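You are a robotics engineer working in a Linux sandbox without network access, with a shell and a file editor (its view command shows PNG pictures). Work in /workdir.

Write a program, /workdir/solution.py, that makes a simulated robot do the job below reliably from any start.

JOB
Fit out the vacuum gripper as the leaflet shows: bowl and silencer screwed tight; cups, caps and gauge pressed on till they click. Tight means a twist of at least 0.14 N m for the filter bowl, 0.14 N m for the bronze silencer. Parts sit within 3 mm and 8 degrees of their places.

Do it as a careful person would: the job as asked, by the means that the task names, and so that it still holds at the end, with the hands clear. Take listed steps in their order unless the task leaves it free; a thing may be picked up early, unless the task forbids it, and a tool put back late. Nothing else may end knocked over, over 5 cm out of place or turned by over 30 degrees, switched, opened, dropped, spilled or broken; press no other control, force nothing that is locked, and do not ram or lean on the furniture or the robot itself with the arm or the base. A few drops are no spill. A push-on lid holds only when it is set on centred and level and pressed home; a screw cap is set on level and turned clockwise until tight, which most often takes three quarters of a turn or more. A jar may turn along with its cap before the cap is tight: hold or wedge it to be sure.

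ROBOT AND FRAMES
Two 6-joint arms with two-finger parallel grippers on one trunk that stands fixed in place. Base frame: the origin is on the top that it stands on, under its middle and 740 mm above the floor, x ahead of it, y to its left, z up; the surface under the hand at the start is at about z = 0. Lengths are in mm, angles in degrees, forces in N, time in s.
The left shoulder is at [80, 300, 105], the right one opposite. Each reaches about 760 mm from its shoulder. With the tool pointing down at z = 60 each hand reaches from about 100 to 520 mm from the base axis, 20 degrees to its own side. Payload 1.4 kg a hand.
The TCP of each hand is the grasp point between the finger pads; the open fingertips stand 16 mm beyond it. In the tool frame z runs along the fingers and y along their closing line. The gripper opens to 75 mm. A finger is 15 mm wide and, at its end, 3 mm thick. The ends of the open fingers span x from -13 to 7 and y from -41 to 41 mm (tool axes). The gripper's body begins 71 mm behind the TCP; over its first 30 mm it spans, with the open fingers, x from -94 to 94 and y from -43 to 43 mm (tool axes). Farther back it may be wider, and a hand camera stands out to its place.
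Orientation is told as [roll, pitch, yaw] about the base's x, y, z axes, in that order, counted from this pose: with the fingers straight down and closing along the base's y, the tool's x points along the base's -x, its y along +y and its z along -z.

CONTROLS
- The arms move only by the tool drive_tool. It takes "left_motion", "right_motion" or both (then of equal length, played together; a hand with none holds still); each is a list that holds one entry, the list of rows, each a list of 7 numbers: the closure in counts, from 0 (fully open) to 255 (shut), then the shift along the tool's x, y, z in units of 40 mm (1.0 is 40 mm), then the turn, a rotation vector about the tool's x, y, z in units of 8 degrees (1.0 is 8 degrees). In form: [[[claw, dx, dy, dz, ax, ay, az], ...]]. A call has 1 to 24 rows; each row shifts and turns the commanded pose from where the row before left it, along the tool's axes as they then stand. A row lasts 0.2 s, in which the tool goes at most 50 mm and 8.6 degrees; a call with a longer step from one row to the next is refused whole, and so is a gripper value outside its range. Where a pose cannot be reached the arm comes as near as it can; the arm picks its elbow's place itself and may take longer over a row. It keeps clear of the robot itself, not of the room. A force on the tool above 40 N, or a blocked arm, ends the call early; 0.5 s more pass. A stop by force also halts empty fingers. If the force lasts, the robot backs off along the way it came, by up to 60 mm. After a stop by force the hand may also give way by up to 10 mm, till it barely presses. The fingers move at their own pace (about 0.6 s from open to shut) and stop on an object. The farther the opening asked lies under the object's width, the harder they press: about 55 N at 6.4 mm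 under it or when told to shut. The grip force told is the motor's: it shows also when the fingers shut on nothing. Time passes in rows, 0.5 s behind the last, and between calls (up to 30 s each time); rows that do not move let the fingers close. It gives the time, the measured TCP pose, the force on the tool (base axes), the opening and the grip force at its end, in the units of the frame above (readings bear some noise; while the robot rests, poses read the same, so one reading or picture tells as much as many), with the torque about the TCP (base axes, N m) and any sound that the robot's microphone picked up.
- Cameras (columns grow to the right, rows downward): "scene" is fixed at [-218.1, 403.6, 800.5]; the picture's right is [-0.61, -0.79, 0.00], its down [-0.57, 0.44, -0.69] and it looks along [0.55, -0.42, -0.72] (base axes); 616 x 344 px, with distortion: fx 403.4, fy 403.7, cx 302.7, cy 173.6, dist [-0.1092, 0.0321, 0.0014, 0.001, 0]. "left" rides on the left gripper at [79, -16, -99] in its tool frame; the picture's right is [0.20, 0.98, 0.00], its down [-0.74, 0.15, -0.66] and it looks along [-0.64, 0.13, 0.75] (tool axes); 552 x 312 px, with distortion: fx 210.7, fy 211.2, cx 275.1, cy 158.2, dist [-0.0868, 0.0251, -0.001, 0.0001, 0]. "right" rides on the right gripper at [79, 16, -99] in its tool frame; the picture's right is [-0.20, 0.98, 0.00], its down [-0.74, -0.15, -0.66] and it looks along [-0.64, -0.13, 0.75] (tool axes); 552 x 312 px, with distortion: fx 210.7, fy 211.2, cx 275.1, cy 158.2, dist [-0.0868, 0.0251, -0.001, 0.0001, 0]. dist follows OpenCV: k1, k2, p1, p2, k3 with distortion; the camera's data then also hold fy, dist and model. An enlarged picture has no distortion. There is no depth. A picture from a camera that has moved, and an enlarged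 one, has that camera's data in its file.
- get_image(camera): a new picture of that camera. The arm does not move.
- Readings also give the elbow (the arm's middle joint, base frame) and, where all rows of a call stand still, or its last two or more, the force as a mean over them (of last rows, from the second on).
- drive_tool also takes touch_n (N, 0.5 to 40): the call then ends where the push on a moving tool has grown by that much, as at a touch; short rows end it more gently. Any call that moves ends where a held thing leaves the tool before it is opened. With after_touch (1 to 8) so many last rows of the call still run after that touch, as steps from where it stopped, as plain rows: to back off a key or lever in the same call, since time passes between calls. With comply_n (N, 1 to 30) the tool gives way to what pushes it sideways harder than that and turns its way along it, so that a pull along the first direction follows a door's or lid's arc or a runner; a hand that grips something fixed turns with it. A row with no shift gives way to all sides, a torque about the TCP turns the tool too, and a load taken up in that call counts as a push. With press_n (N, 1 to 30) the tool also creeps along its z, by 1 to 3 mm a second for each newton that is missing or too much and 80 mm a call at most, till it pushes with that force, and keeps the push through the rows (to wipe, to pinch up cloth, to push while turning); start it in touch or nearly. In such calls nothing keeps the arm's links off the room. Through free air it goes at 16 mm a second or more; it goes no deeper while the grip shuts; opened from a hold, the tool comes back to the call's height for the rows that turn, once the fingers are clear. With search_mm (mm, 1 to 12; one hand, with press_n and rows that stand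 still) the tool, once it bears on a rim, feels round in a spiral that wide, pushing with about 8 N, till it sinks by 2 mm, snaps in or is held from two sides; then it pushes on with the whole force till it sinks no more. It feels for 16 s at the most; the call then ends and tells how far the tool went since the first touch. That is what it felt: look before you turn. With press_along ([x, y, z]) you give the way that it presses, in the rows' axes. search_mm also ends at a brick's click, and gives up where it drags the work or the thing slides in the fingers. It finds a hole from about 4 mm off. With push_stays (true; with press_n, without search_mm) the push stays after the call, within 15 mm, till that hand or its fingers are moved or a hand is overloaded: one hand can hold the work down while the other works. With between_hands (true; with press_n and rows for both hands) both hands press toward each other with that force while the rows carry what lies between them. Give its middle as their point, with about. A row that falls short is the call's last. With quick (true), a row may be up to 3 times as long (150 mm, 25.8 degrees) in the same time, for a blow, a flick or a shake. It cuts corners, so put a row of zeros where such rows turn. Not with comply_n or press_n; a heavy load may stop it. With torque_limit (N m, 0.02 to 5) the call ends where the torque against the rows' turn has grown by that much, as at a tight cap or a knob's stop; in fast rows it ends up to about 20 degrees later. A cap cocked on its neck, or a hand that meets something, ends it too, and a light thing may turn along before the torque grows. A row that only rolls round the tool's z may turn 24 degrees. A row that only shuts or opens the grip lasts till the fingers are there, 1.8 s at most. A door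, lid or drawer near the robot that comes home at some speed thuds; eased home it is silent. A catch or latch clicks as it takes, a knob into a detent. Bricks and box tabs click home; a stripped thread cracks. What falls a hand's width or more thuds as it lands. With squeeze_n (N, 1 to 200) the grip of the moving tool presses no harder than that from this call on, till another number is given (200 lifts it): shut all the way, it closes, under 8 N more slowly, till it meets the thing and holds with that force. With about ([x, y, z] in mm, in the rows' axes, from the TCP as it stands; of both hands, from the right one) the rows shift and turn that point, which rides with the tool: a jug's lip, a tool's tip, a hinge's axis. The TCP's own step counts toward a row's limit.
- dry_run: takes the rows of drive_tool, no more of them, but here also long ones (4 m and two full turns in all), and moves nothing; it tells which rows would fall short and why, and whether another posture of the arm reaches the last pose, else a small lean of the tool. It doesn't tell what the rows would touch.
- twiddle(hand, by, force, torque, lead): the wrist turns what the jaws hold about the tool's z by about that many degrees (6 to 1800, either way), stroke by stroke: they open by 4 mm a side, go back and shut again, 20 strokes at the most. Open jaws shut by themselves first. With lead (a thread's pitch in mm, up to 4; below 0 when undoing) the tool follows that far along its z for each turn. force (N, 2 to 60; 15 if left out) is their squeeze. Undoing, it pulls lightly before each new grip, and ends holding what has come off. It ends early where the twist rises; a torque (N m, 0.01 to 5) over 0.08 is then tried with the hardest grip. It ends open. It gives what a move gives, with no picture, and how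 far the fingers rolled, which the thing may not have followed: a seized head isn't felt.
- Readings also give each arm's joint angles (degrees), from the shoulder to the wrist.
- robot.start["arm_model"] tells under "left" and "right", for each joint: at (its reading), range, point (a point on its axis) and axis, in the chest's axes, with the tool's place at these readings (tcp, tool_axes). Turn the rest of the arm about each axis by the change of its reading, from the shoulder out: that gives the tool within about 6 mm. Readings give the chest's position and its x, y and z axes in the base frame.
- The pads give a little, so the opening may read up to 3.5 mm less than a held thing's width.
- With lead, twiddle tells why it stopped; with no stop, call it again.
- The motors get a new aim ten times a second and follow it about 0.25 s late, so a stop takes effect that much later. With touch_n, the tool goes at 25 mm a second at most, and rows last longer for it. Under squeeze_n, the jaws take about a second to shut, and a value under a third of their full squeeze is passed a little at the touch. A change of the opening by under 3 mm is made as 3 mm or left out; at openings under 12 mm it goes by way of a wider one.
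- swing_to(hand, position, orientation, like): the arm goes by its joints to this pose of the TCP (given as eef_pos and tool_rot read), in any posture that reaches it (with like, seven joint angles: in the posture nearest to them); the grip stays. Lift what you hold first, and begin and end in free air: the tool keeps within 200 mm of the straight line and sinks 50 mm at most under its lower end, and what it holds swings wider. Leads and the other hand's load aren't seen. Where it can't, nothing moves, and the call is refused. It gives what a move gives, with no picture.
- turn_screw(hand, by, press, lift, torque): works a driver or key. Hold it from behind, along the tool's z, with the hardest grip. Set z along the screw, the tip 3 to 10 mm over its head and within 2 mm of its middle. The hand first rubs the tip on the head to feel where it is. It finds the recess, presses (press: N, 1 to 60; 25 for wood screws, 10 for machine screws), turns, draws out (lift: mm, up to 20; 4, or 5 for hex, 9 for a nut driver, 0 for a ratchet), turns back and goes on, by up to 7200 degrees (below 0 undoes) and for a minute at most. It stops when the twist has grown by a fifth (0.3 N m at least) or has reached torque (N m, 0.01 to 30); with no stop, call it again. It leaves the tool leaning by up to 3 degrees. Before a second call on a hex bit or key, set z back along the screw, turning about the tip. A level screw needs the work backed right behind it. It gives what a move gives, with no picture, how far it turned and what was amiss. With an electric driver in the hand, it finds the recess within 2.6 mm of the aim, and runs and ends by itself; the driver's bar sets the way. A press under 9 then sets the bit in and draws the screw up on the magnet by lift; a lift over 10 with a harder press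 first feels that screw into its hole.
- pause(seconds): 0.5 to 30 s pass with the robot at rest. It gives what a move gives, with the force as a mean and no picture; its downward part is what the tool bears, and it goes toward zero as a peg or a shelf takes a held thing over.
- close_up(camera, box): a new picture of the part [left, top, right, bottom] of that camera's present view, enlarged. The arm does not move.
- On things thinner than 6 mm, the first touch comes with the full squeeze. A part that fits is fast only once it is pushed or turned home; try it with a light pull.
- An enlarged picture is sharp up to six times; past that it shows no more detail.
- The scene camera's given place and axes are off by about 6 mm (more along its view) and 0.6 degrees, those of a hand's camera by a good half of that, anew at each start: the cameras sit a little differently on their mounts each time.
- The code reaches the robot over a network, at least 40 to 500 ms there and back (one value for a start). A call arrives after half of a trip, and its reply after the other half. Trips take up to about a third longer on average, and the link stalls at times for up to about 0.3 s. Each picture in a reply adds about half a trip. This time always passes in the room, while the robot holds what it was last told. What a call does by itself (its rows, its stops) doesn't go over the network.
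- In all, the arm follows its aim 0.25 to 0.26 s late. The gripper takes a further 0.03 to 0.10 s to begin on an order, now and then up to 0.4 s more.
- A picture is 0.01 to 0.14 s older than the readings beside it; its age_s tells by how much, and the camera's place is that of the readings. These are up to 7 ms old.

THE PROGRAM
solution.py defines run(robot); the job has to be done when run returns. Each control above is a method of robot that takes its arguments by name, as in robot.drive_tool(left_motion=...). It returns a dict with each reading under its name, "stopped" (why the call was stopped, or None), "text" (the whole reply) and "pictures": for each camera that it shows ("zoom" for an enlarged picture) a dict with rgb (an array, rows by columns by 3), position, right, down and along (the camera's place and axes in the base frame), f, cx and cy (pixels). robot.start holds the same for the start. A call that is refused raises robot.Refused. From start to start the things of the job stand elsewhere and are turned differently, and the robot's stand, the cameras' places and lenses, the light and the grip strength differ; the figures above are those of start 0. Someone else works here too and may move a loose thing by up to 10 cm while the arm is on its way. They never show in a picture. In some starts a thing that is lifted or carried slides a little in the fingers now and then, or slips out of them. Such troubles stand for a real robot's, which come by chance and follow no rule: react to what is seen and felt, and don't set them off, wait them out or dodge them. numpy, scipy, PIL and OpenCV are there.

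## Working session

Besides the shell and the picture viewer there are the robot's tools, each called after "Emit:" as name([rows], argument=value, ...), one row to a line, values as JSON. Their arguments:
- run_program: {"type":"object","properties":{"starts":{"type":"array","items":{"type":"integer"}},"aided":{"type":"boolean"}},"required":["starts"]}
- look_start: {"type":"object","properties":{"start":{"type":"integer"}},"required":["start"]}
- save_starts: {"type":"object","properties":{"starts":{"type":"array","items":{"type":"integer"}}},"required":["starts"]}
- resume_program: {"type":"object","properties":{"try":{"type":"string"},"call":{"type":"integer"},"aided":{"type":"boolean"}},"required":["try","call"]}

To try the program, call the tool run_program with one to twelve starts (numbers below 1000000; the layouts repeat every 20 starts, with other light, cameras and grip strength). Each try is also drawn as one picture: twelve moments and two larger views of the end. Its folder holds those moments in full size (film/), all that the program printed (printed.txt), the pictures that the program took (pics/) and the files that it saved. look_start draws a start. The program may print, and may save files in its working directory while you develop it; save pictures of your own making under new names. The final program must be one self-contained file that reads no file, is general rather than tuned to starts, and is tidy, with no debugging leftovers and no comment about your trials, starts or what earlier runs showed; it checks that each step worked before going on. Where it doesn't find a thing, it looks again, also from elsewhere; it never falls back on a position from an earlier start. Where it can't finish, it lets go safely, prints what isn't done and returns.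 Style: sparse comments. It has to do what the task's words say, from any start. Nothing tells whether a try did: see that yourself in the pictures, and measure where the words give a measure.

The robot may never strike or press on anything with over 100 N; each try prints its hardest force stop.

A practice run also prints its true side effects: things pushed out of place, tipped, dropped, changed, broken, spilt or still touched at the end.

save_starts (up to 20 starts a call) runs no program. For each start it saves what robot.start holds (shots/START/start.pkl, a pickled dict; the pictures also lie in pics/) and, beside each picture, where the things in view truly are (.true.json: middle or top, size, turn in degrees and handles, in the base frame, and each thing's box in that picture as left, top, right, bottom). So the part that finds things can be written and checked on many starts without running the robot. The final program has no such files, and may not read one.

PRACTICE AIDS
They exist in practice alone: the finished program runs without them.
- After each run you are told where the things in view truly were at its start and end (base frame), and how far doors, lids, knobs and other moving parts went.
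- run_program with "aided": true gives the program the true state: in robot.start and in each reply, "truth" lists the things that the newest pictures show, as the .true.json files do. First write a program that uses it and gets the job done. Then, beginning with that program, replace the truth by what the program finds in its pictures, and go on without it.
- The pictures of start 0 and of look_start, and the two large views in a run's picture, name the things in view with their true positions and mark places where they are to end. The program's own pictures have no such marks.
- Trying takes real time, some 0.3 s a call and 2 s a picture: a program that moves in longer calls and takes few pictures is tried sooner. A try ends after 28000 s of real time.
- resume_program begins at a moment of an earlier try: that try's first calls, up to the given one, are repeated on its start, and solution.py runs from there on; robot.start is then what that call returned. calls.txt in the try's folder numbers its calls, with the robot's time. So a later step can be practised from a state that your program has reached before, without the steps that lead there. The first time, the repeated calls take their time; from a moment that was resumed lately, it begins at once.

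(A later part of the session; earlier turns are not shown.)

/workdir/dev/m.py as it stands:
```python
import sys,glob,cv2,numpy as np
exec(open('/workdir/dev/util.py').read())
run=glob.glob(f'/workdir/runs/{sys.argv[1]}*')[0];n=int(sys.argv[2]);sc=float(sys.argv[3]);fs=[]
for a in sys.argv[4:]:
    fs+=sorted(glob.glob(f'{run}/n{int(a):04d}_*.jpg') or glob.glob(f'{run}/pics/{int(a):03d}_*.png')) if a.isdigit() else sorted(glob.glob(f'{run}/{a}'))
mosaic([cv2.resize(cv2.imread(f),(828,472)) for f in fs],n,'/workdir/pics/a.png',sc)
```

Emit:
run_program(starts=[98,111,94,99,105,107])

```text
start 98: the program ran to its end; ended at 504 s after 385 calls; force stops 0; side effects: none; picture: runs/028_start98/film.png
truly, at the start (base frame, mm): spacer sleeve middle [448.0, 22.0, 13.0], turned 122.0 degrees; spacer sleeve middle [512.0, -199.0, 13.0], turned 47.0 degrees; spacer sleeve middle [329.0, 149.0, 13.0], turned 146.0 degrees; filter element middle [575.0, -454.0, 13.0], turned 160.0 degrees; ejector cartridge middle [487.0, -586.0, 22.0], turned 40.0 degrees; suction cup middle [195.0, -71.0, 18.0], turned 42.0 degrees; suction cup middle [486.0, -36.0, 18.0], turned -70.0 degrees; suction cup middle [380.0, 231.0, 18.0], turned 150.0 degrees; suction cup middle [208.0, 18.0, 18.0], turned -101.0 degrees; blanking cap middle [481.0, -253.0, 9.0], turned 37.0 degrees; blanking cap middle [419.0, -374.0, 9.0], turned -172.0 degrees; filter bowl middle [250.0, -281.0, 22.0], turned -35.0 degrees; bronze silencer middle [88.0, -461.0, 16.0], turned 11.0 degrees; vacuum gauge middle [426.0, -486.0, 38.0], turned -107.0 degrees; parts stand middle [433.0, -462.0, 17.0], turned -107.0 degrees; gripper leaflet middle [660.0, -184.0, 133.0], turned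 -95.0 degrees
truly, at the end (base frame, mm): spacer sleeve middle [448.0, 22.0, 13.0], turned 122.0 degrees; spacer sleeve middle [512.0, -199.0, 13.0], turned 47.0 degrees; filter element middle [575.0, -454.0, 13.0], turned 160.0 degrees; ejector cartridge middle [487.0, -586.0, 22.0], turned 40.0 degrees; suction cup middle [195.0, -71.0, 18.0], turned 42.0 degrees; suction cup middle [486.0, -36.0, 18.0], turned -70.0 degrees; suction cup middle [380.0, 231.0, 18.0], turned 150.0 degrees; suction cup middle [208.0, 18.0, 18.0], turned -101.0 degrees; blanking cap middle [531.0, -228.0, 8.0], turned 92.0 degrees; blanking cap middle [414.0, -200.0, 59.0], turned -94.0 degrees; filter bowl middle [250.0, -281.0, 22.0], turned -35.0 degrees; bronze silencer middle [88.0, -461.0, 16.0], turned 11.0 degrees; vacuum gauge middle [426.0, -486.0, 38.0], turned -107.0 degrees; parts stand middle [433.0, -462.0, 17.0], turned -107.0 degrees
done Not fitted: cap, filter element, filter bowl, cartridge, silencer, gauge, sleeve, sleeve, sleeve, sleeve, cup, cup, cup, cup calls 385 t 503.7 cpu 114

start 111: the program ran to its end; ended at 1892 s after 1180 calls; force stops 0; side effects: none; picture: runs/028_start111/film.png
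truly, at the start (base frame, mm): spacer sleeve middle [217.0, 35.0, 13.0], turned 154.0 degrees; spacer sleeve middle [505.0, 348.0, 13.0], turned 35.0 degrees; spacer sleeve middle [358.0, 278.0, 13.0], turned 25.0 degrees; spacer sleeve middle [488.0, 279.0, 13.0], turned 0.0 degrees; filter element middle [304.0, 165.0, 13.0], turned 141.0 degrees; ejector cartridge middle [256.0, 138.0, 22.0], turned -26.0 degrees; suction cup middle [515.0, 482.0, 18.0], turned 164.0 degrees; suction cup middle [177.0, 231.0, 18.0], turned -147.0 degrees; suction cup middle [267.0, 246.0, 18.0], turned 129.0 degrees; suction cup middle [506.0, 115.0, 18.0], turned 63.0 degrees; blanking cap middle [492.0, 63.0, 9.0], turned -114.0 degrees; blanking cap middle [481.0, -269.0, 9.0], turned 5.0 degrees; filter bowl middle [136.0, -214.0, 22.0], turned -21.0 degrees; bronze silencer middle [339.0, -270.0, 16.0], turned -99.0 degrees; vacuum gauge middle [355.0, -154.0, 38.0], turned -99.0 degrees; parts stand middle [359.0, -130.0, 17.0], turned -99.0 degrees
truly, at the end (base frame, mm): spacer sleeve middle [356.0, 45.0, 63.0], turned 89.0 degrees; spacer sleeve middle [414.0, 45.0, 63.0], turned 4.0 degrees; spacer sleeve middle [356.0, 155.0, 63.0], turned 166.0 degrees; spacer sleeve middle [414.0, 155.0, 63.0], turned -3.0 degrees; filter element middle [386.0, 218.0, 69.0], turned 133.0 degrees; suction cup middle [356.0, 155.0, 93.0], turned 125.0 degrees; suction cup middle [414.0, 155.0, 93.0], turned -176.0 degrees; suction cup middle [356.0, 45.0, 93.0], turned -27.0 degrees; suction cup middle [414.0, 45.0, 93.0], turned 33.0 degrees; blanking cap middle [414.0, 100.0, 59.0], turned -65.0 degrees; blanking cap middle [356.0, 100.0, 59.0], turned 44.0 degrees; filter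 bowl middle [385.0, 218.0, 68.0], turned 146.0 degrees; bronze silencer middle [413.0, -15.0, 69.0], turned -88.0 degrees; vacuum gauge middle [355.0, -15.0, 61.0], turned -147.0 degrees; parts stand middle [359.0, -130.0, 17.0], turned -100.0 degrees
done All parts are fitted. calls 1180 t 1892.0 cpu 250

start 94: the program ran to its end; ended at 831 s after 531 calls; force stops 0; side effects: none; picture: runs/028_start94/film.png
truly, at the start (base frame, mm): spacer sleeve middle [436.0, 264.0, 13.0], turned 28.0 degrees; spacer sleeve middle [487.0, 340.0, 13.0], turned -106.0 degrees; spacer sleeve middle [301.0, 4.0, 13.0], turned 56.0 degrees; spacer sleeve middle [474.0, 76.0, 13.0], turned 104.0 degrees; filter element middle [195.0, -4.0, 13.0], turned -106.0 degrees; ejector cartridge middle [525.0, -65.0, 22.0], turned 56.0 degrees; suction cup middle [231.0, 65.0, 18.0], turned -111.0 degrees; suction cup middle [306.0, 135.0, 18.0], turned -118.0 degrees; suction cup middle [466.0, -51.0, 18.0], turned -131.0 degrees; suction cup middle [155.0, 245.0, 18.0], turned -88.0 degrees; blanking cap middle [506.0, -175.0, 9.0], turned -155.0 degrees; filter bowl middle [199.0, -86.0, 22.0], turned -97.0 degrees; bronze silencer middle [206.0, -300.0, 16.0], turned 14.0 degrees; vacuum gauge middle [443.0, -297.0, 38.0], turned -126.0 degrees; parts stand middle [457.0, -276.0, 17.0], turned -126.0 degrees; gripper leaflet middle [665.0, 37.0, 133.0], turned -91.0 degrees
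truly, at the end (base frame, mm): spacer sleeve middle [436.0, 264.0, 13.0], turned 28.0 degrees; spacer sleeve middle [487.0, 340.0, 13.0], turned -106.0 degrees; spacer sleeve middle [301.0, 4.0, 13.0], turned 56.0 degrees; spacer sleeve middle [474.0, 76.0, 13.0], turned 104.0 degrees; filter element middle [386.0, 118.0, 69.0], turned -100.0 degrees; ejector cartridge middle [495.0, -36.0, 8.0], turned 26.0 degrees; suction cup middle [231.0, 65.0, 18.0], turned -111.0 degrees; suction cup middle [306.0, 135.0, 18.0], turned -118.0 degrees; suction cup middle [466.0, -51.0, 18.0], turned -131.0 degrees; suction cup middle [155.0, 245.0, 18.0], turned -88.0 degrees; blanking cap middle [414.0, 0.0, 59.0], turned 88.0 degrees; blanking cap middle [356.0, 0.0, 59.0], turned -124.0 degrees; filter bowl middle [385.0, 118.0, 68.0], turned -28.0 degrees; bronze silencer middle [206.0, -300.0, 16.0], turned 14.0 degrees; vacuum gauge middle [443.0, -297.0, 38.0], turned -126.0 degrees; parts stand middle [457.0, -276.0, 17.0], turned -126.0 degrees
done Not fitted: cartridge, silencer, gauge, sleeve, sleeve, sleeve, sleeve, cup, cup, cup, cup calls 531 t 831.0 cpu 154

start 99: the program ran to its end; ended at 1586 s after 1134 calls; force stops 0; side effects: none; picture: runs/028_start99/film.png
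truly, at the start (base frame, mm): spacer sleeve middle [172.0, 169.0, 13.0], turned -175.0 degrees; spacer sleeve middle [245.0, 67.0, 13.0], turned 165.0 degrees; spacer sleeve middle [355.0, 220.0, 13.0], turned 164.0 degrees; spacer sleeve middle [487.0, 167.0, 13.0], turned -75.0 degrees; filter element middle [352.0, -234.0, 13.0], turned 63.0 degrees; ejector cartridge middle [201.0, -177.0, 22.0], turned -147.0 degrees; suction cup middle [449.0, 47.0, 18.0], turned -24.0 degrees; suction cup middle [119.0, 182.0, 18.0], turned -164.0 degrees; suction cup middle [177.0, 103.0, 18.0], turned -19.0 degrees; suction cup middle [462.0, 263.0, 18.0], turned -44.0 degrees; blanking cap middle [135.0, -45.0, 9.0], turned -118.0 degrees; blanking cap middle [257.0, 27.0, 9.0], turned 127.0 degrees; filter bowl middle [506.0, -392.0, 22.0], turned -98.0 degrees; bronze silencer middle [308.0, -351.0, 16.0], turned 55.0 degrees; vacuum gauge middle [446.0, -244.0, 38.0], turned -75.0 degrees; parts stand middle [439.0, -220.0, 17.0], turned -75.0 degrees
truly, at the end (base frame, mm): spacer sleeve middle [363.0, 55.0, 63.0], turned 147.0 degrees; spacer sleeve middle [306.0, 55.0, 63.0], turned 167.0 degrees; spacer sleeve middle [306.0, -55.0, 63.0], turned -21.0 degrees; spacer sleeve middle [365.0, -55.0, 63.0], turned -103.0 degrees; filter element middle [335.0, 119.0, 69.0], turned 112.0 degrees; suction cup middle [306.0, -55.0, 93.0], turned -34.0 degrees; suction cup middle [306.0, 55.0, 93.0], turned -153.0 degrees; suction cup middle [364.0, 55.0, 93.0], turned 0.0 degrees; suction cup middle [364.0, -55.0, 93.0], turned -82.0 degrees; blanking cap middle [364.0, 0.0, 59.0], turned 76.0 degrees; blanking cap middle [306.0, 0.0, 59.0], turned 154.0 degrees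; filter bowl middle [335.0, 118.0, 68.0], turned 119.0 degrees; bronze silencer middle [363.0, -115.0, 69.0], turned -23.0 degrees; vacuum gauge middle [305.0, -115.0, 61.0], turned -113.0 degrees; parts stand middle [439.0, -220.0, 17.0], turned -75.0 degrees
done All parts are fitted. calls 1134 t 1586.1 cpu 255

start 105: the program ran to its end; ended at 1039 s after 683 calls; force stops 0; side effects: none; picture: runs/028_start105/film.png
truly, at the start (base frame, mm): spacer sleeve middle [256.0, 188.0, 13.0], turned 66.0 degrees; spacer sleeve middle [165.0, 193.0, 13.0], turned 135.0 degrees; spacer sleeve middle [481.0, -21.0, 13.0], turned 159.0 degrees; spacer sleeve middle [264.0, 296.0, 13.0], turned -62.0 degrees; filter element middle [128.0, -200.0, 13.0], turned -167.0 degrees; ejector cartridge middle [403.0, -367.0, 22.0], turned 170.0 degrees; suction cup middle [196.0, -28.0, 18.0], turned 124.0 degrees; suction cup middle [317.0, 181.0, 18.0], turned -138.0 degrees; suction cup middle [439.0, 360.0, 18.0], turned 140.0 degrees; suction cup middle [492.0, 141.0, 18.0], turned -140.0 degrees; blanking cap middle [429.0, -459.0, 9.0], turned 15.0 degrees; blanking cap middle [308.0, -148.0, 9.0], turned 23.0 degrees; filter bowl middle [342.0, -211.0, 22.0], turned 87.0 degrees; bronze silencer middle [271.0, -272.0, 16.0], turned 117.0 degrees; vacuum gauge middle [442.0, -293.0, 38.0], turned -103.0 degrees; parts stand middle [447.0, -269.0, 17.0], turned -103.0 degrees
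truly, at the end (base frame, mm): spacer sleeve middle [256.0, 188.0, 13.0], turned 66.0 degrees; spacer sleeve middle [165.0, 193.0, 13.0], turned 135.0 degrees; spacer sleeve middle [481.0, -21.0, 13.0], turned 159.0 degrees; spacer sleeve middle [264.0, 296.0, 13.0], turned -62.0 degrees; filter element middle [349.0, 77.0, 59.0], turned -121.0 degrees; ejector cartridge middle [403.0, -367.0, 22.0], turned 170.0 degrees; suction cup middle [196.0, -28.0, 18.0], turned 124.0 degrees; suction cup middle [317.0, 181.0, 18.0], turned -138.0 degrees; suction cup middle [439.0, 360.0, 18.0], turned 140.0 degrees; suction cup middle [492.0, 141.0, 18.0], turned -140.0 degrees; blanking cap middle [414.0, 0.0, 59.0], turned 72.0 degrees; blanking cap middle [356.0, 0.0, 59.0], turned 52.0 degrees; filter bowl middle [342.0, -211.0, 22.0], turned 87.0 degrees; bronze silencer middle [271.0, -272.0, 16.0], turned 117.0 degrees; vacuum gauge middle [442.0, -293.0, 38.0], turned -103.0 degrees; parts stand middle [447.0, -269.0, 17.0], turned -103.0 degrees
done Not fitted: filter element, filter bowl, cartridge, silencer, gauge, sleeve, sleeve, sleeve, sleeve, cup, cup, cup, cup calls 683 t 1039.1 cpu 131

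start 107: the program ran to its end; ended at 569 s after 437 calls; force stops 0; side effects: none; picture: runs/028_start107/film.png
truly, at the start (base frame, mm): spacer sleeve middle [288.0, -116.0, 13.0], turned 127.0 degrees; spacer sleeve middle [491.0, 145.0, 13.0], turned 138.0 degrees; spacer sleeve middle [200.0, 4.0, 13.0], turned -5.0 degrees; spacer sleeve middle [515.0, 28.0, 13.0], turned -67.0 degrees; filter element middle [511.0, -58.0, 13.0], turned -18.0 degrees; ejector cartridge middle [487.0, -249.0, 22.0], turned -62.0 degrees; suction cup middle [464.0, 216.0, 18.0], turned 6.0 degrees; suction cup middle [290.0, 279.0, 18.0], turned 12.0 degrees; suction cup middle [191.0, 75.0, 18.0], turned 103.0 degrees; suction cup middle [336.0, 184.0, 18.0], turned 47.0 degrees; blanking cap middle [201.0, -247.0, 9.0], turned 151.0 degrees; blanking cap middle [196.0, -83.0, 9.0], turned -137.0 degrees; filter bowl middle [349.0, -190.0, 22.0], turned -127.0 degrees; bronze silencer middle [437.0, -351.0, 16.0], turned -3.0 degrees; vacuum gauge middle [518.0, -173.0, 38.0], turned -65.0 degrees; parts stand middle [508.0, -151.0, 17.0], turned -65.0 degrees
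truly, at the end (base frame, mm): spacer sleeve middle [288.0, -116.0, 13.0], turned 127.0 degrees; spacer sleeve middle [507.0, 156.0, 13.0], turned -176.0 degrees; spacer sleeve middle [200.0, 4.0, 13.0], turned -5.0 degrees; spacer sleeve middle [515.0, 28.0, 13.0], turned -67.0 degrees; filter element middle [526.0, 133.0, 11.0], turned -64.0 degrees; ejector cartridge middle [487.0, -249.0, 22.0], turned -62.0 degrees; suction cup middle [464.0, 216.0, 18.0], turned 6.0 degrees; suction cup middle [290.0, 279.0, 18.0], turned 12.0 degrees; suction cup middle [191.0, 75.0, 18.0], turned 103.0 degrees; suction cup middle [336.0, 184.0, 18.0], turned 47.0 degrees; blanking cap middle [356.0, 0.0, 59.0], turned -178.0 degrees; blanking cap middle [414.0, 0.0, 59.0], turned -47.0 degrees; filter bowl middle [349.0, -190.0, 22.0], turned -127.0 degrees; bronze silencer middle [437.0, -351.0, 16.0], turned -3.0 degrees; vacuum gauge middle [518.0, -173.0, 38.0], turned -65.0 degrees
done Not fitted: filter element, filter bowl, cartridge, silencer, gauge, sleeve, sleeve, sleeve, sleeve, cup, cup, cup, cup calls 437 t 569.1 cpu 131
```

```bash
cd /workdir; for s in 98 94 105 107 111 99; do echo "== $s"; grep -E "will drop|DROP|^[a-z ]+: |survey|search deck|plan|set down|saved" runs/028_start$s/log.txt | cut -c1-110 | awk '{k=$0; gsub(/[0-9.-]+/,"",k); gsub(/ +/," ",k); c[k]++; if (c[k]<=3) print}' | head -42; done
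```

```text
== 98
will drop ['cap', 'filter element', 'filter bowl', 'gauge', 'sleeve']
   survey 14 ['cap', 'filter element', 'filter bowl', 'cartridge', 'silencer', 'gauge', 'sleeve', 'cup', None]
saved 0 at call 90 t 155.2
cap plan right tilt 7 lean 7 at [ 477.2 -273.9    9. ] # 90
   DROP cap at [ 419.7 -223.2   80.9] # 102
cap: stopped on the way
   survey 4 ['cap'] # 109
cap plan right tilt 0 lean 0 at [ 408.5 -392.9    9. ] # 113
saved 1 at call 144 t 239.2
cap: it cannot be grasped
   survey 4 ['cap'] # 148
cap: it cannot be grasped
   survey 4 ['cap'] # 154
cap: it cannot be grasped
== 94
will drop ['filter element', 'cartridge', 'silencer', 'sleeve', 'cup']
   survey 14 ['cap', 'filter element', 'filter bowl', 'cartridge', 'silencer', 'gauge', 'sleeve', 'cup', None]
saved 0 at call 67 t 129.6
cap plan right tilt 14 lean 14 at [ 271.5 -353.8    9. ] # 67
saved 1 at call 100 t 180.5
cap plan right tilt 7 lean 7 at [ 507.4 -189.6    9. ] # 100
saved 2 at call 131 t 224.6
filter element plan left tilt 7 lean 7 at [198.5  -5.8  13. ] # 131
   DROP filter element at [300.1  48.9 111.2] # 143
filter element: stopped on the way
   survey 4 ['filter element'] # 150
filter element plan left tilt 14 lean 14 at [295.8  46.4  13. ] # 154
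filter bowl plan left tilt 7 lean 7 at [199.6 -89.8  22.1] # 187
cartridge plan right tilt 21 lean 21 at [529.1 -78.5  21.5] # 268
   DROP cartridge at [503.4 -79.6  75.6] # 284
cartridge: stopped on the way
   survey 4 ['cartridge'] # 291
cartridge: it cannot be grasped
   survey 4 ['cartridge'] # 297
cartridge: it cannot be grasped
   survey 4 ['cartridge'] # 303
cartridge: it cannot be grasped
== 105
will drop ['filter element', 'filter bowl', 'cartridge', 'sleeve']
   survey 14 ['cap', 'filter element', 'filter bowl', 'cartridge', 'silencer', 'gauge', 'sleeve', 'cup', None]
saved 0 at call 83 t 125.7
cap plan right tilt 14 lean 14 at [ 417.5 -475.4    9. ] # 83
saved 1 at call 116 t 168.2
cap plan right tilt 14 lean 14 at [ 305.8 -156.9    9. ] # 116
saved 2 at call 146 t 202.9
filter element plan left tilt 21 lean 21 at [ 122.5 -202.7   13. ] # 146
filter element: it is no longer where it was
   survey 4 ['filter element'] # 156
filter element plan left tilt 14 lean 14 at [ 111.7 -146.5   13. ] # 160
   DROP filter element at [356.2  69.2 125.3] # 173
filter element: stopped on the way
   survey 4 ['filter element'] # 178
   search deck # 203
   survey 14 ['filter element'] # 221
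filter element: none is in sight
   search deck # 323
filter element: none is in sight
   search deck # 447
filter element: none is in sight
== 107
will drop ['filter element', 'cartridge', 'silencer', 'gauge']
   survey 14 ['cap', 'filter element', 'filter bowl', 'cartridge', 'silencer', 'gauge', 'sleeve', 'cup', None]
saved 0 at call 89 t 154.0
cap plan right tilt 0 lean 0 at [189.4 -89.7   9. ] # 89
saved 1 at call 126 t 206.4
cap plan right tilt 7 lean 7 at [ 187.7 -253.7    9. ] # 126
cap: it is no longer where it was
   survey 4 ['cap'] # 134
cap plan right tilt 7 lean 7 at [ 238.7 -228.6    9. ] # 142
saved 2 at call 177 t 277.5
filter element plan right tilt 21 lean 21 at [506.9 -74.4  13. ] # 177
   DROP filter element at [423.   70.  121.4] # 188
filter element: stopped on the way
   survey 4 ['filter element'] # 193
filter element plan left tilt 24 lean 114 at [527.8 118.1  12. ] # 201
filter element: no room for that grasp
filter element: it cannot be grasped
   survey 4 ['filter element'] # 213
filter element: it cannot be grasped
   survey 4 ['filter element'] # 219
filter element: it cannot be grasped
== 111
will drop ['cap', 'filter element', 'cartridge', 'silencer', 'sleeve', 'cup']
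   survey 14 ['cap', 'filter element', 'filter bowl', 'cartridge', 'silencer', 'gauge', 'sleeve', 'cup', None]
saved 0 at call 78 t 139.0
cap plan left tilt 14 lean 14 at [505.2  63.3   9. ] # 78
   DROP cap at [493.4  71.6  63.7] # 92
cap: stopped on the way
   survey 4 ['cap'] # 99
cap plan left tilt 14 lean 14 at [494.   72.6   9. ] # 105
saved 1 at call 139 t 232.9
cap plan right tilt 21 lean 21 at [ 492.6 -268.4    9. ] # 139
saved 2 at call 174 t 281.8
filter element plan left tilt 21 lean 21 at [313.9 165.3  13. ] # 174
   DROP filter element at [316.8 169.4  79.1] # 188
filter element: stopped on the way
   survey 4 ['filter element'] # 195
filter element plan left tilt 28 lean 28 at [318.1 166.5  13. ] # 200
filter bowl plan right tilt 0 lean 0 at [ 145.1 -216.8   22.1] # 239
   set down [140.   0.   0.] 0 # 250
filter bowl plan left tilt 0 lean 0 at [139.8  -0.   22.1] # 260
filter bowl: it is no longer where it was
   survey 4 ['filter bowl'] # 269
filter bowl plan left tilt 0 lean 0 at [ 81.8 -50.3  22.1] # 281
cartridge plan right tilt 14 lean 14 at [267.4 140.8  22.1] # 365
   DROP cartridge at [303.8  79.6 129. ] # 380
cartridge: stopped on the way
   survey 4 ['cartridge'] # 385
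cartridge plan left tilt 6 lean 90 at [259.6  20.8   7.8] # 391
   set down [123.5  -6.2   8.5] 90 # 401
cartridge plan right tilt 30 lean 54 at [140.  -20.4   7.8] # 411
silencer plan right tilt 24 lean 66 at [ 350.9 -271.    15.9] # 464
   set down [ 417.  -282.5    2.6] 10 # 475
   DROP silencer at [ 409.  -279.3  104.5] # 477
silencer: stopped on the way
   survey 4 ['silencer'] # 484
silencer plan right tilt 14 lean 14 at [ 386.7 -280.1   22.6] # 489
gauge plan right tilt 14 lean 14 at [ 364.9 -153.7   38. ] # 737
sleeve plan left tilt 14 lean 14 at [228.7  34.9  14.6] # 770
   DROP sleeve at [340.4 102.5 120.3] # 785
sleeve: stopped on the way
   survey 4 ['sleeve'] # 790
sleeve plan left tilt 14 lean 14 at [498.7 279.9  12.8] # 794
sleeve plan left tilt 14 lean 14 at [514.3 352.6   9.9] # 827
== 99
will drop ['cap', 'filter bowl', 'silencer', 'sleeve']
   survey 14 ['cap', 'filter element', 'filter bowl', 'cartridge', 'silencer', 'gauge', 'sleeve', 'cup', None]
saved 0 at call 135 t 205.9
cap plan right tilt 7 lean 7 at [146.8 -46.7   9. ] # 135
cap: it is no longer where it was
   survey 4 ['cap'] # 142
cap plan left tilt 28 lean 28 at [270.8  24.7   9. ] # 148
   DROP cap at [293.5  18.6 104.8] # 160
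cap: stopped on the way
   survey 4 ['cap'] # 167
cap plan right tilt 14 lean -14 at [95.6 -2.8  9. ] # 171
saved 1 at call 207 t 301.1
cap: it cannot be grasped
   survey 4 ['cap'] # 211
cap plan left tilt 31 lean 60 at [67.8 21.1  7.9] # 218
cap: no room for that grasp
cap: it cannot be grasped
cap plan left tilt 31 lean 60 at [68.  21.1  7.9] # 234
cap: no room for that grasp
cap: it cannot be grasped
cap: no room for that grasp
cap plan right tilt 30 lean 60 at [69.9 19.4  5.8] # 273
   set down [140.5  -1.5   1.4] 10 # 288
saved 2 at call 330 t 461.8
filter element plan right tilt 21 lean 21 at [ 362.4 -237.    13. ] # 330
filter bowl plan right tilt 14 lean 14 at [ 514.4 -397.4   22.1] # 360
   set down [140. -20.   0.] 0 # 372
   DROP filter bowl at [ 425.3 -186.2  136.2] # 374
filter bowl: stopped on the way
   survey 4 ['filter bowl'] # 379
filter bowl plan right tilt 36 lean -54 at [ 363.8 -255.9   20.9] # 383
   set down [142.9 -22.5   3.5] 10 # 393
filter bowl plan left tilt 7 lean 7 at [139.6 -18.8  22.1] # 403
cartridge plan right tilt 7 lean 7 at [ 210.5 -178.2   21.5] # 494
silencer plan right tilt 24 lean 66 at [ 317.9 -355.5   15.9] # 531
   DROP silencer at [ 302.4 -351.7   94.9] # 544
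silencer: stopped on the way
   survey 4 ['silencer'] # 551
silencer plan right tilt 24 lean 66 at [ 290.3 -366.5   15.9] # 555
silencer plan right tilt 0 lean 0 at [ 362.1 -401.    22.6] # 576
gauge plan right tilt 7 lean 7 at [ 455.  -250.3   38. ] # 652
sleeve plan left tilt 14 lean 14 at [371.9 217.8  12.8] # 685
```

```bash
cd /workdir; ls runs/028_start105/n0{20,21,22}* | xargs -n1 basename | tr '\n' ' '; python3 dev/m.py 028_start105 3 0.55 'n020[5-9]_near.jpg' 'n021*_near.jpg' 'n022[01]_near.jpg'
```

```text
n0203_manifold.jpg n0203_wide.jpg n0206_manifold.jpg n0207_near.jpg n0208_near.jpg n0209_near.jpg n0212_manifold.jpg n0213_near.jpg n0214_near.jpg n0215_near.jpg n0218_manifold.jpg n0219_near.jpg n0220_near.jpg n0221_near.jpg n0224_manifold.jpg n0224_wide.jpg 
```

View /workdir/pics/a.png

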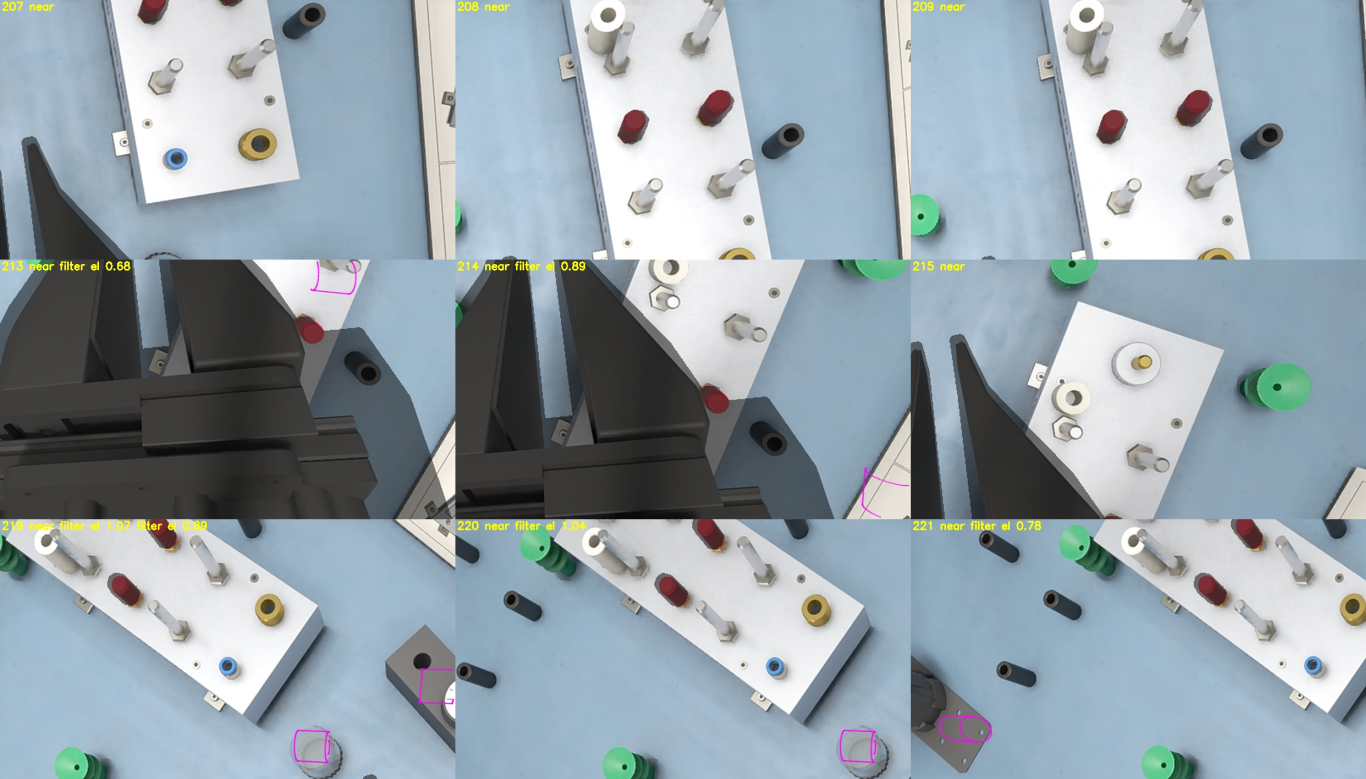

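```bash
cd /workdir; for f in runs/0{19,20,21,22,26,28}*/log.txt; do [ -f $f ] && awk -v f=${f:5:12} '/ plan /{k=$0} /left the tool/{print f, k, "|", substr($0,7,60)} /is not in the fingers|turned in the fingers/{print f, "   ", $0}' $f; done | cut -c1-190; grep -c "" /dev/null; for s in 98 111 94 99 105 107; do echo $s; grep -E "^[a-z ]+: " runs/028_start$s/log.txt | sort | uniq -c; done
```

```text
020_start43/ silencer plan 87.5 right tilt 0 at [ 384.1 -220.5   15.7] 406 | [415] drive_tool: stopped in row 5 (right hand): the held th
020_start43/     silencer: it is not in the fingers 415
020_start43/ silencer plan 25.0 right tilt 14 at [119.6  58.9  22.5] 468 | [482] drive_tool: stopped in row 5 (right hand): the held th
020_start59/ silencer plan 44.0 right tilt 24 at [ 317.2 -355.    15.7] 333 | [341] drive_tool: stopped in row 5 (right hand): the held th
020_start59/     silencer: it is not in the fingers 341
021_start60/ cup plan 9.6 right tilt 0 at [56.9 97.5 21.9] 747 | [756] drive_tool: stopped in row 1 (right hand): the held th
021_start60/ cup plan 8.1 right tilt 7 at [160.1 -59.7  18.1] 809 | [817] drive_tool: stopped in row 1 (right hand): the held th
021_start60/ cup plan 10.4 right tilt 7 at [279.1 103.   18.1] 845 | [856] drive_tool: stopped in row 1 (right hand): the held th
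021_start62/ cup plan 12.4 left tilt 14 at [339.3 235.2  18.1] 929 | [937] drive_tool: stopped in row 1 (left hand): the held thi
021_start62/ cup plan 12.9 left tilt 14 at [515.7 227.   18.1] 1049 | [1060] drive_tool: stops so far: 1, the hardest at 44 N | st
021_start62/ cup plan 13.0 left tilt 14 at [258.9 214.1  16.5] 1181 | [1189] drive_tool: stops so far: 1, the hardest at 44 N | st
021_start62/ cup plan 14.0 left tilt 14 at [370.3 164.8  16.9] 1301 | [1310] drive_tool: stops so far: 1, the hardest at 44 N | st
021_start62/ cup plan 72.2 left tilt 7 at [399.3 285.4  15.6] 1345 | [1356] drive_tool: stops so far: 1, the hardest at 44 N | st
021_start62/ cup plan 38.0 right tilt 47 at [160.1  59.6  15.6] 1369 | [1383] drive_tool: stops so far: 1, the hardest at 44 N | st
021_start62/ cup plan 72.5 left tilt 7 at [439.5 391.9  15.6] 1528 | [1545] drive_tool: stops so far: 1, the hardest at 44 N | st
021_start62/ cup plan 73.9 right tilt 5 at [154.6  80.6  15.6] 1626 | [1638] drive_tool: stops so far: 1, the hardest at 44 N | st
021_start62/ cup plan 75.6 left tilt 24 at [165.7  42.3  19.6] 1658 | [1669] drive_tool: stops so far: 1, the hardest at 44 N | st
021_start62/ cup plan 38.2 right tilt 47 at [241.7 -44.2  15.6] 1683 | [1698] drive_tool: stops so far: 1, the hardest at 44 N | st
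021_start64/ cup plan 10.6 right tilt 14 at [218.5 -15.   19.4] 705 | [714] drive_tool: stopped in row 1 (right hand): the held th
021_start64/ cup plan 10.4 right tilt 7 at [289.6  43.7  18.9] 742 | [768] drive_tool: stopped in row 3 (right hand): the held th
021_start64/ cup plan 9.1 right tilt 7 at [220.7 -78.8  18.1] 807 | [815] drive_tool: stopped in row 1 (right hand): the held th
021_start64/ cup plan 9.1 right tilt 7 at [220.3 -80.8  18.1] 852 | [860] drive_tool: stopped in row 1 (right hand): the held th
021_start64/ cup plan 15.0 left tilt 21 at [456.2 139.1  18.1] 899 | [912] drive_tool: stopped in row 2 (left hand): the held thi
021_start64/ cup plan 18.5 right tilt 21 at [494.  -25.8  18.1] 1038 | [1049] drive_tool: stopped in row 2 (right hand): the held t
021_start65/ cup plan 19.7 left tilt 28 at [452.9 349.6  18.1] 817 | [828] drive_tool: stopped in row 1 (left hand): the held thi
021_start65/ cup plan 19.7 left tilt 28 at [452.9 349.6  18.1] 817 | [829] drive_tool: stopped in row 1 (left hand): the held thi
021_start65/ cup plan 20.1 left tilt 28 at [327.  171.9  16.8] 952 | [963] drive_tool: stops so far: 1, the hardest at 46 N | sto
021_start65/ cup plan 10.8 right tilt 14 at [176.1 -59.8  18.1] 1069 | [1081] drive_tool: stops so far: 1, the hardest at 46 N | st
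021_start65/ cup plan 12.3 left tilt 14 at [496.8 127.7  18.1] 1131 | [1144] drive_tool: stops so far: 1, the hardest at 46 N | st
021_start65/ cup plan 37.0 left tilt 47 at [198.3 -26.   15.6] 1176 | [1186] drive_tool: stops so far: 1, the hardest at 46 N | st
021_start66/ cup plan 12.0 right tilt 14 at [224.1 -38.5  18.1] 833 | [847] drive_tool: stopped in row 1 (right hand): the held th
021_start66/ cup plan 12.1 right tilt 14 at [ 320.1 -339.7   18.1] 889 | [897] drive_tool: stopped in row 1 (right hand): the held th
021_start66/ cup plan 12.0 right tilt 14 at [ 341.7 -462.4   18.1] 1017 | [1027] drive_tool: stopped in row 1 (right hand): the held t
021_start66/ cup plan 12.1 right tilt 14 at [ 381.7 -501.2   18.1] 1133 | [1141] drive_tool: stopped in row 1 (right hand): the held t
021_start66/ cup plan 12.2 right tilt 14 at [218.7  93.6  18.1] 1262 | [1273] drive_tool: stopped in row 1 (right hand): the held t
021_start66/ cup plan 14.4 left tilt 21 at [392.8 134.1  18.1] 1507 | [1585] drive_tool: stopped in row 3 (left hand): the held th
021_start66/ cup plan 22.6 left tilt 21 at [480.   29.4  18.1] 1647 | [1660] drive_tool: stopped in row 1 (left hand): the held th
021_start66/ cup plan 37.5 right tilt 47 at [ 349.4 -519.1   15.6] 1716 | [1775] drive_tool: stopped in row 3 (right hand): the held t
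021_start66/ cup plan 38.4 right tilt 47 at [171.2 -53.4  15.6] 1816 | [1826] drive_tool: stopped in row 2 (right hand): the held t
021_start66/ cup plan 38.4 right tilt 47 at [171.2 -53.4  15.6] 1816 | [1841] drive_tool: stopped in row 3 (right hand): the held t
021_start66/ cup plan 38.4 right tilt 47 at [171.2 -53.4  15.6] 1816 | [1876] drive_tool: stopped in row 4 (right hand): the held t
021_start66/ cup plan 38.4 right tilt 47 at [171.2 -53.4  15.6] 1816 | [1902] drive_tool: stopped in row 4 (right hand): the held t
021_start66/ cup plan 38.4 right tilt 47 at [171.2 -53.4  15.6] 1816 | [1907] drive_tool: stopped in row 2 (right hand): the held t
021_start66/ cup plan 39.3 right tilt 29 at [ 240.9 -120.4   15.6] 1959 | [1969] drive_tool: stopped in row 2 (right hand): the held t
021_start66/ cup plan 10.8 right tilt 14 at [203.1 -59.5  18.1] 1982 | [1991] drive_tool: stopped in row 1 (right hand): the held t
021_start66/ cup plan 10.8 right tilt 14 at [203.1 -59.5  18.1] 1982 | [2016] drive_tool: stopped in row 2 (right hand): the held t
021_start66/ cup plan 10.8 right tilt 14 at [203.1 -59.5  18.1] 1982 | [2017] drive_tool: stopped in row 2 (right hand): the held t
021_start66/ cup plan 10.8 right tilt 14 at [203.1 -59.5  18.1] 1982 | [2028] drive_tool: stopped in row 5 (right hand): the held t
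021_start66/ cup plan 40.4 right tilt 47 at [ 381.3 -480.5   15.6] 2205 | [2280] drive_tool: stopped in row 1 (right hand): the held t
021_start66/ cup plan 41.0 left tilt 47 at [193.5  69.   15.6] 2616 | [2629] drive_tool: stopped in row 1 (left hand): the held th
021_start67/ cup plan 11.6 left tilt 14 at [191.5  70.2  18.7] 702 | [711] drive_tool: stopped in row 1 (left hand): the held thi
021_start67/ cup plan 17.4 left tilt 21 at [297.1 270.9  18.1] 908 | [917] drive_tool: stopped in row 1 (left hand): the held thi
021_start67/ cup plan 17.4 left tilt 21 at [297.1 270.9  18.1] 908 | [918] drive_tool: stopped in row 1 (left hand): the held thi
021_start67/ cup plan 19.8 left tilt 28 at [340.3 174.7  18.1] 1033 | [1044] drive_tool: stopped in row 1 (left hand): the held th
021_start67/ cup plan 36.4 right tilt 47 at [147.3 -64.9  15.6] 1077 | [1133] drive_tool: stopped in row 3 (right hand): the held t
021_start68/ cup plan 12.2 right tilt 14 at [ 218.3 -113.2   18.1] 708 | [717] drive_tool: stopped in row 5 (right hand): the held th
021_start68/ cup plan 9.7 right tilt 7 at [141.2 -64.1  18.1] 1229 | [1243] drive_tool: stopped in row 1 (right hand): the held t
021_start69/ cup plan 11.0 left tilt 14 at [362.7 336.5  18.1] 704 | [714] drive_tool: stopped in row 1 (left hand): the held thi
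021_start69/ cup plan 11.2 left tilt 14 at [472.7 343.1  18.1] 828 | [839] drive_tool: stopped in row 1 (left hand): the held thi
021_start69/ cup plan 16.3 right tilt 21 at [517.  -19.9  18.1] 969 | [979] drive_tool: stopped in row 2 (right hand): the held th
021_start69/ cup plan 10.3 right tilt 7 at [221.1 -61.9  18.1] 1112 | [1124] drive_tool: stopped in row 2 (right hand): the held t
021_start69/ cup plan 37.0 left tilt 47 at [194.9  47.6  15.6] 1254 | [1267] drive_tool: stopped in row 1 (left hand): the held th
021_start70/ cup plan 10.5 left tilt 14 at [457.5 279.5  18.1] 695 | [703] drive_tool: stopped in row 1 (left hand): the held thi
021_start70/ cup plan 10.5 left tilt 14 at [457.5 279.5  18.1] 695 | [704] drive_tool: stopped in row 1 (left hand): the held thi
021_start70/ cup plan 9.2 left tilt 0 at [134.2 186.8  18.1] 730 | [740] drive_tool: stopped in row 1 (left hand): the held thi
021_start70/ cup plan 22.8 left tilt 28 at [248.3 214.5  18.1] 767 | [776] drive_tool: stopped in row 1 (left hand): the held thi
021_start71/ cup plan 10.9 left tilt 14 at [274.5 247.7  18.1] 932 | [940] drive_tool: stopped in row 1 (left hand): the held thi
021_start71/ cup plan 13.1 left tilt 14 at [183.7 232.   18.1] 971 | [980] drive_tool: stopped in row 1 (left hand): the held thi
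021_start71/ cup plan 14.3 left tilt 14 at [523.5 485.   18.1] 1118 | [1129] drive_tool: stopped in row 1 (left hand): the held th
021_start71/ cup plan 14.3 left tilt 14 at [523.5 485.   18.1] 1118 | [1144] drive_tool: stopped in row 3 (left hand): the held th
021_start73/ cup plan 14.4 left tilt 21 at [359.6 331.7  18.1] 671 | [681] drive_tool: stopped in row 1 (left hand): the held thi
021_start73/ cup plan 12.3 left tilt 14 at [319.2 223.9  18.1] 753 | [764] drive_tool: stopped in row 1 (left hand): the held thi
021_start73/ cup plan 20.0 right tilt 21 at [154.  211.2  18.1] 792 | [805] drive_tool: stopped in row 1 (right hand): the held th
026_start74/     cup: it has turned in the fingers
026_start77/ silencer plan left tilt 24 lean 66 at [289.5 -61.2  15.9] # 310 | [326] drive_tool: stopped in row 7 (left hand): the held thi
026_start78/ silencer plan right tilt 0 lean 0 at [ 302.1 -521.9   22.6] # 342 | [354] drive_tool: stopped in row 7 (right hand): the held th
026_start82/ silencer plan right tilt 7 lean 7 at [138.8 -21.6  22.6] # 396 | [409] drive_tool: stopped in row 8 (right hand): the held th
026_start92/ cup plan right tilt 14 lean 14 at [245.3  78.1  22.7] # 740 | [769] drive_tool: stopped in row 2 (right hand): the held th
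0
98
     40 cap: it cannot be grasped
      1 cap: stopped on the way
111
      1 cap: stopped on the way
      1 cartridge: stopped on the way
      1 cup: stopped on the way
      1 filter bowl: it is no longer where it was
      1 filter element: stopped on the way
      1 silencer: stopped on the way
      1 sleeve: stopped on the way
94
     39 cartridge: it cannot be grasped
      1 cartridge: stopped on the way
      1 filter element: stopped on the way
99
      4 cap: it cannot be grasped
      1 cap: it is no longer where it was
      4 cap: no room for that grasp
      1 cap: stopped on the way
      1 cup: the fingers met something
      1 filter bowl: stopped on the way
      1 silencer: stopped on the way
      4 sleeve: it cannot be grasped
      1 sleeve: no room for that grasp
      1 sleeve: stopped on the way
105
      1 filter element: it is no longer where it was
      4 filter element: none is in sight
      1 filter element: stopped on the way
107
      1 cap: it is no longer where it was
     38 filter element: it cannot be grasped
      1 filter element: no room for that grasp
      1 filter element: stopped on the way
```

```bash
cd /workdir; sed -n '/saved 8 /,$p' runs/028_start111/log.txt | grep -v "held\|press\|enter\|mount" | cut -c1-150 | head -40; sed -n '/saved 5 /,/saved 6 /p' runs/028_start111/log.txt | grep -E "enter|plan|set down|: " | cut -c1-170
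```

```text
saved 8 at call 827 t 1329.4
sleeve plan left tilt 14 lean 14 at [514.3 352.6   9.9] # 827
   result -1.1
saved 9 at call 861 t 1376.3
sleeve plan left tilt 0 lean 0 at [368.4 278.4  12.8] # 861
   result -0.4
saved 10 at call 893 t 1430.9
sleeve plan right tilt 6 lean -84 at [295.1  75.6   9.5] # 893
   set down [171.8 -50.2   9.5] 90 # 906
sleeve plan right tilt 30 lean 60 at [180.4 -58.9   9.5] # 917
   set down [139.6  57.8   1.5] 10 # 928
sleeve plan left tilt 14 lean 14 at [141.6  63.1  12.7] # 939
   result -0.5
saved 11 at call 974 t 1566.7
cup plan left tilt 14 lean 14 at [277.2 248.5  18.5] # 974
   DROP cup at [373.5 216.7 146.1] # 986
cup: stopped on the way
   TROUBLE # 988
   survey 4 ['cup'] # 991
cup plan left tilt 14 lean 14 at [186.5 230.5  18.1] # 995
      [1025] drive_tool: heard: snap
   result -1.0
saved 12 at call 1030 t 1658.3
cup plan left tilt 14 lean 14 at [516.5 118.2  17.5] # 1030
      [1066] drive_tool: heard: snap
   result -0.2
saved 13 at call 1071 t 1716.3
cup plan left tilt 14 lean 14 at [525.5 488.5  18.1] # 1071
      [1099] drive_tool: heard: snap
   result -0.3
saved 14 at call 1104 t 1767.6
cup plan left tilt 1 lean -84 at [236.9 251.3  14. ] # 1104
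   set down [397.8 363.1  17.7] 90 # 1114
cup plan left tilt 47 lean -36 at [381.7 359.9  15.6] # 1126
   set down [340. 400.   0.] 0 # 1135
cup plan left tilt 14 lean 14 at [340.3 401.2  18.1] # 1146
      [1171] drive_tool: heard: snap
   result 0.1
saved 15 at call 1176 t 1882.2
   TROUBLE # 1176
silencer plan right tilt 24 lean 66 at [ 350.9 -271.    15.9] # 464
   set down [ 417.  -282.5    2.6] 10 # 475
silencer: stopped on the way
silencer plan right tilt 14 lean 14 at [ 386.7 -280.1   22.6] # 489
    enter False foot [0.  0.2 8.4] lean [-0.4 -0.3] F [0.9 0.2 3.8] tq [ 1.  3. -1.] lag [ 0.9  0.5 13.3] w 30.8 # 522
    enter False foot [-0.1 -0.5  9.1] lean [-0.6 -0.4] F [1.9 1.8 1.9] tq [-8. -2.  4.] lag [ 1.6 -1.6  8.4] w 30.8 # 541
    enter False foot [-0.2  0.9  9.1] lean [-0.4 -0.3] F [-1.9 -0.9  1.7] tq [3. 2. 4.] lag [1.3 0.4 9.2] w 30.8 # 555
    enter False foot [-0.2  0.2  9. ] lean [-0.5 -0.3] F [0.9 1.2 3.3] tq [-1.  1.  4.] lag [ 2.3 -0.8  7.5] w 30.8 # 571
    enter False foot [-0.2  0.9  9.3] lean [-0.4 -0.4] F [-0.4 -0.3  1.3] tq [ 1. -1. -4.] lag [1.8 0.4 8.8] w 30.8 # 585
    enter False foot [0.3 0.3 9.3] lean [-0.4 -0.4] F [2.2 2.4 3.3] tq [-3.  5.  4.] lag [2.  0.5 8.6] w 30.8 # 604
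    enter False foot [0.4 0.9 9.3] lean [-0.2 -0.2] F [-2.1 -1.8  0. ] tq [-2. -2. -1.] lag [2.2 0.  9.7] w 30.8 # 623
    enter False foot [ 0.2 -0.2  9.2] lean [-0.3 -0.3] F [0.6 0.6 2.2] tq [ 0. -1.  1.] lag [ 1.6 -0.6  8.2] w 30.8 # 641
    enter True foot [-0.6  0.2  6.1] lean [0.3 0. ] F [3.1 1.6 0.3] tq [-5.  1.  0.] lag [ 2.2 -0.2 -0.8] w 30.8 # 654
      [720] drive_tool: stopped in row 18 (right hand): the torque grew by the amount asked; the commanded pose is now the measured one
```

```bash
cd /workdir; for f in runs/026*/log.txt runs/028*/log.txt; do awk -v f=${f:5:12} '/ plan /{k=$1" "$2} /enter False/{c[k]++} END{s=f; for(k in c) s=s"  "k":"c[k]; print s}' $f; done; for s in 74 79; do sed -n '/saved 5 /,/saved 6 /p' runs/026_start$s/log.txt | grep -E "enter|plan|set down|: " | cut -c1-170; done
```

```text
026_start74/  cup plan:3  silencer plan:4  sleeve plan:1  cap plan:2
026_start75/  cup plan:1  filter element:1
026_start76/  cup plan:2
026_start77/  cartridge plan:1
026_start78/  silencer plan:1
026_start79/  cup plan:3  silencer plan:6  filter element:2
026_start81/  cup plan:1  silencer plan:10  filter element:1
026_start82/  cup plan:2
026_start83/  cup plan:1  silencer plan:1  filter bowl:1
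026_start86/  cup plan:2  silencer plan:1
026_start91/  filter bowl:1
026_start92/  cup plan:2
028_start105
028_start107
028_start111  silencer plan:8  filter element:1  cartridge plan:1
028_start94/
028_start98/
028_start99/  cup plan:2
silencer plan right tilt 24 lean 66 at [ 200.5 -305.2   15.9] # 320
   set down [ 356.6 -402.     2.6] 10 # 329
silencer plan right tilt 7 lean 7 at [ 361.4 -400.8   22.6] # 340
    enter False foot [-0.2 -0.5  9.2] lean [-0.5 -0.3] F [-1.8 -1.3  0.4] tq [ 4. -7.  0.] lag [-1.4  0.1  6.4] w 30.4 # 367
    enter False foot [0.9 0.3 9.4] lean [-0.5 -0.1] F [0.  0.1 2.6] tq [2. 6. 0.] lag [-0.1  0.5  7.6] w 30.4 # 384
    enter False foot [ 0.1 -0.4  9.4] lean [-0.4 -0.1] F [-0.5 -0.3  4.2] tq [ 0. 10.  4.] lag [ 0.3 -1.2  8.9] w 30.4 # 398
    enter False foot [ 1.6  1.1 10.2] lean [-0.2 -0.2] F [-1.9 -1.6  0.8] tq [0. 2. 1.] lag [-0.1  1.5  4.7] w 30.1 # 418
    enter True foot [1.1 0.8 6. ] lean [-0.3  0. ] F [ 0.8 -0.3 -0.1] tq [ 0.  6. -1.] lag [0.9 3.4 2.6] w 30.1 # 437
      [492] drive_tool: stopped in row 3 (right hand): the torque grew by the amount asked; the commanded pose is now the measured one
silencer plan right tilt 24 lean 66 at [ 315.3 -352.2   15.9] # 433
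   set down [ 356.6 -402.     2.6] 10 # 443
silencer plan right tilt 0 lean 0 at [ 363.1 -399.6   22.6] # 456
silencer: it is no longer where it was
silencer plan right tilt 0 lean 90 at [ 384.6 -400.3   15.9] # 467
   set down [ 311.3 -380.4   15.9] 90 # 478
silencer plan right tilt 30 lean 60 at [ 299.8 -400.1   16. ] # 490
   set down [ 337.  -362.5    2.6] 10 # 498
silencer plan right tilt 0 lean 0 at [ 342.7 -359.3   22.6] # 510
    enter False foot [-0.2 -0.6  9.7] lean [-0.3 -0.2] F [1.9 1.4 6.1] tq [4. 6. 1.] lag [-0.2 -1.4  8.8] w 30.8 # 535
    enter False foot [ 0.3 -1.   9. ] lean [-0.4  0. ] F [0.9 1.  7.7] tq [12. 13.  4.] lag [-0.5 -1.6 13.3] w 30.8 # 550
    enter False foot [ 0.5 -0.4  9. ] lean [-0.2 -0.2] F [2.  1.4 6.9] tq [12. 10.  3.] lag [ 0.4 -0.9 11.3] w 30.8 # 565
    enter False foot [ 0.4 -0.2  9.3] lean [-0.4 -0.1] F [-2.9 -1.8  2.8] tq [ 2.  5. -5.] lag [ 1.4 -0.5 12.5] w 30.8 # 581
    enter False foot [-0.4  0.3  9.3] lean [-0.4 -0.4] F [-0.4  0.8  4.7] tq [6. 8. 0.] lag [-0.8 -0.9  8.5] w 30.8 # 596
    enter False foot [ 0.7 -0.9  8.7] lean [-0.3 -0.1] F [0.2 0.6 6. ] tq [10. 11.  5.] lag [ 0.  -1.  11.4] w 30.5 # 613
    enter True foot [ 0.1 -0.8  5.7] lean [-0.3  0.3] F [1.8 0.7 0.9] tq [7. 5. 4.] lag [ 0.2 -0.9 -0.4] w 30.5 # 627
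      [670] drive_tool: stopped in row 21 (right hand): the torque grew by the amount asked; the commanded pose is now the measured one
```

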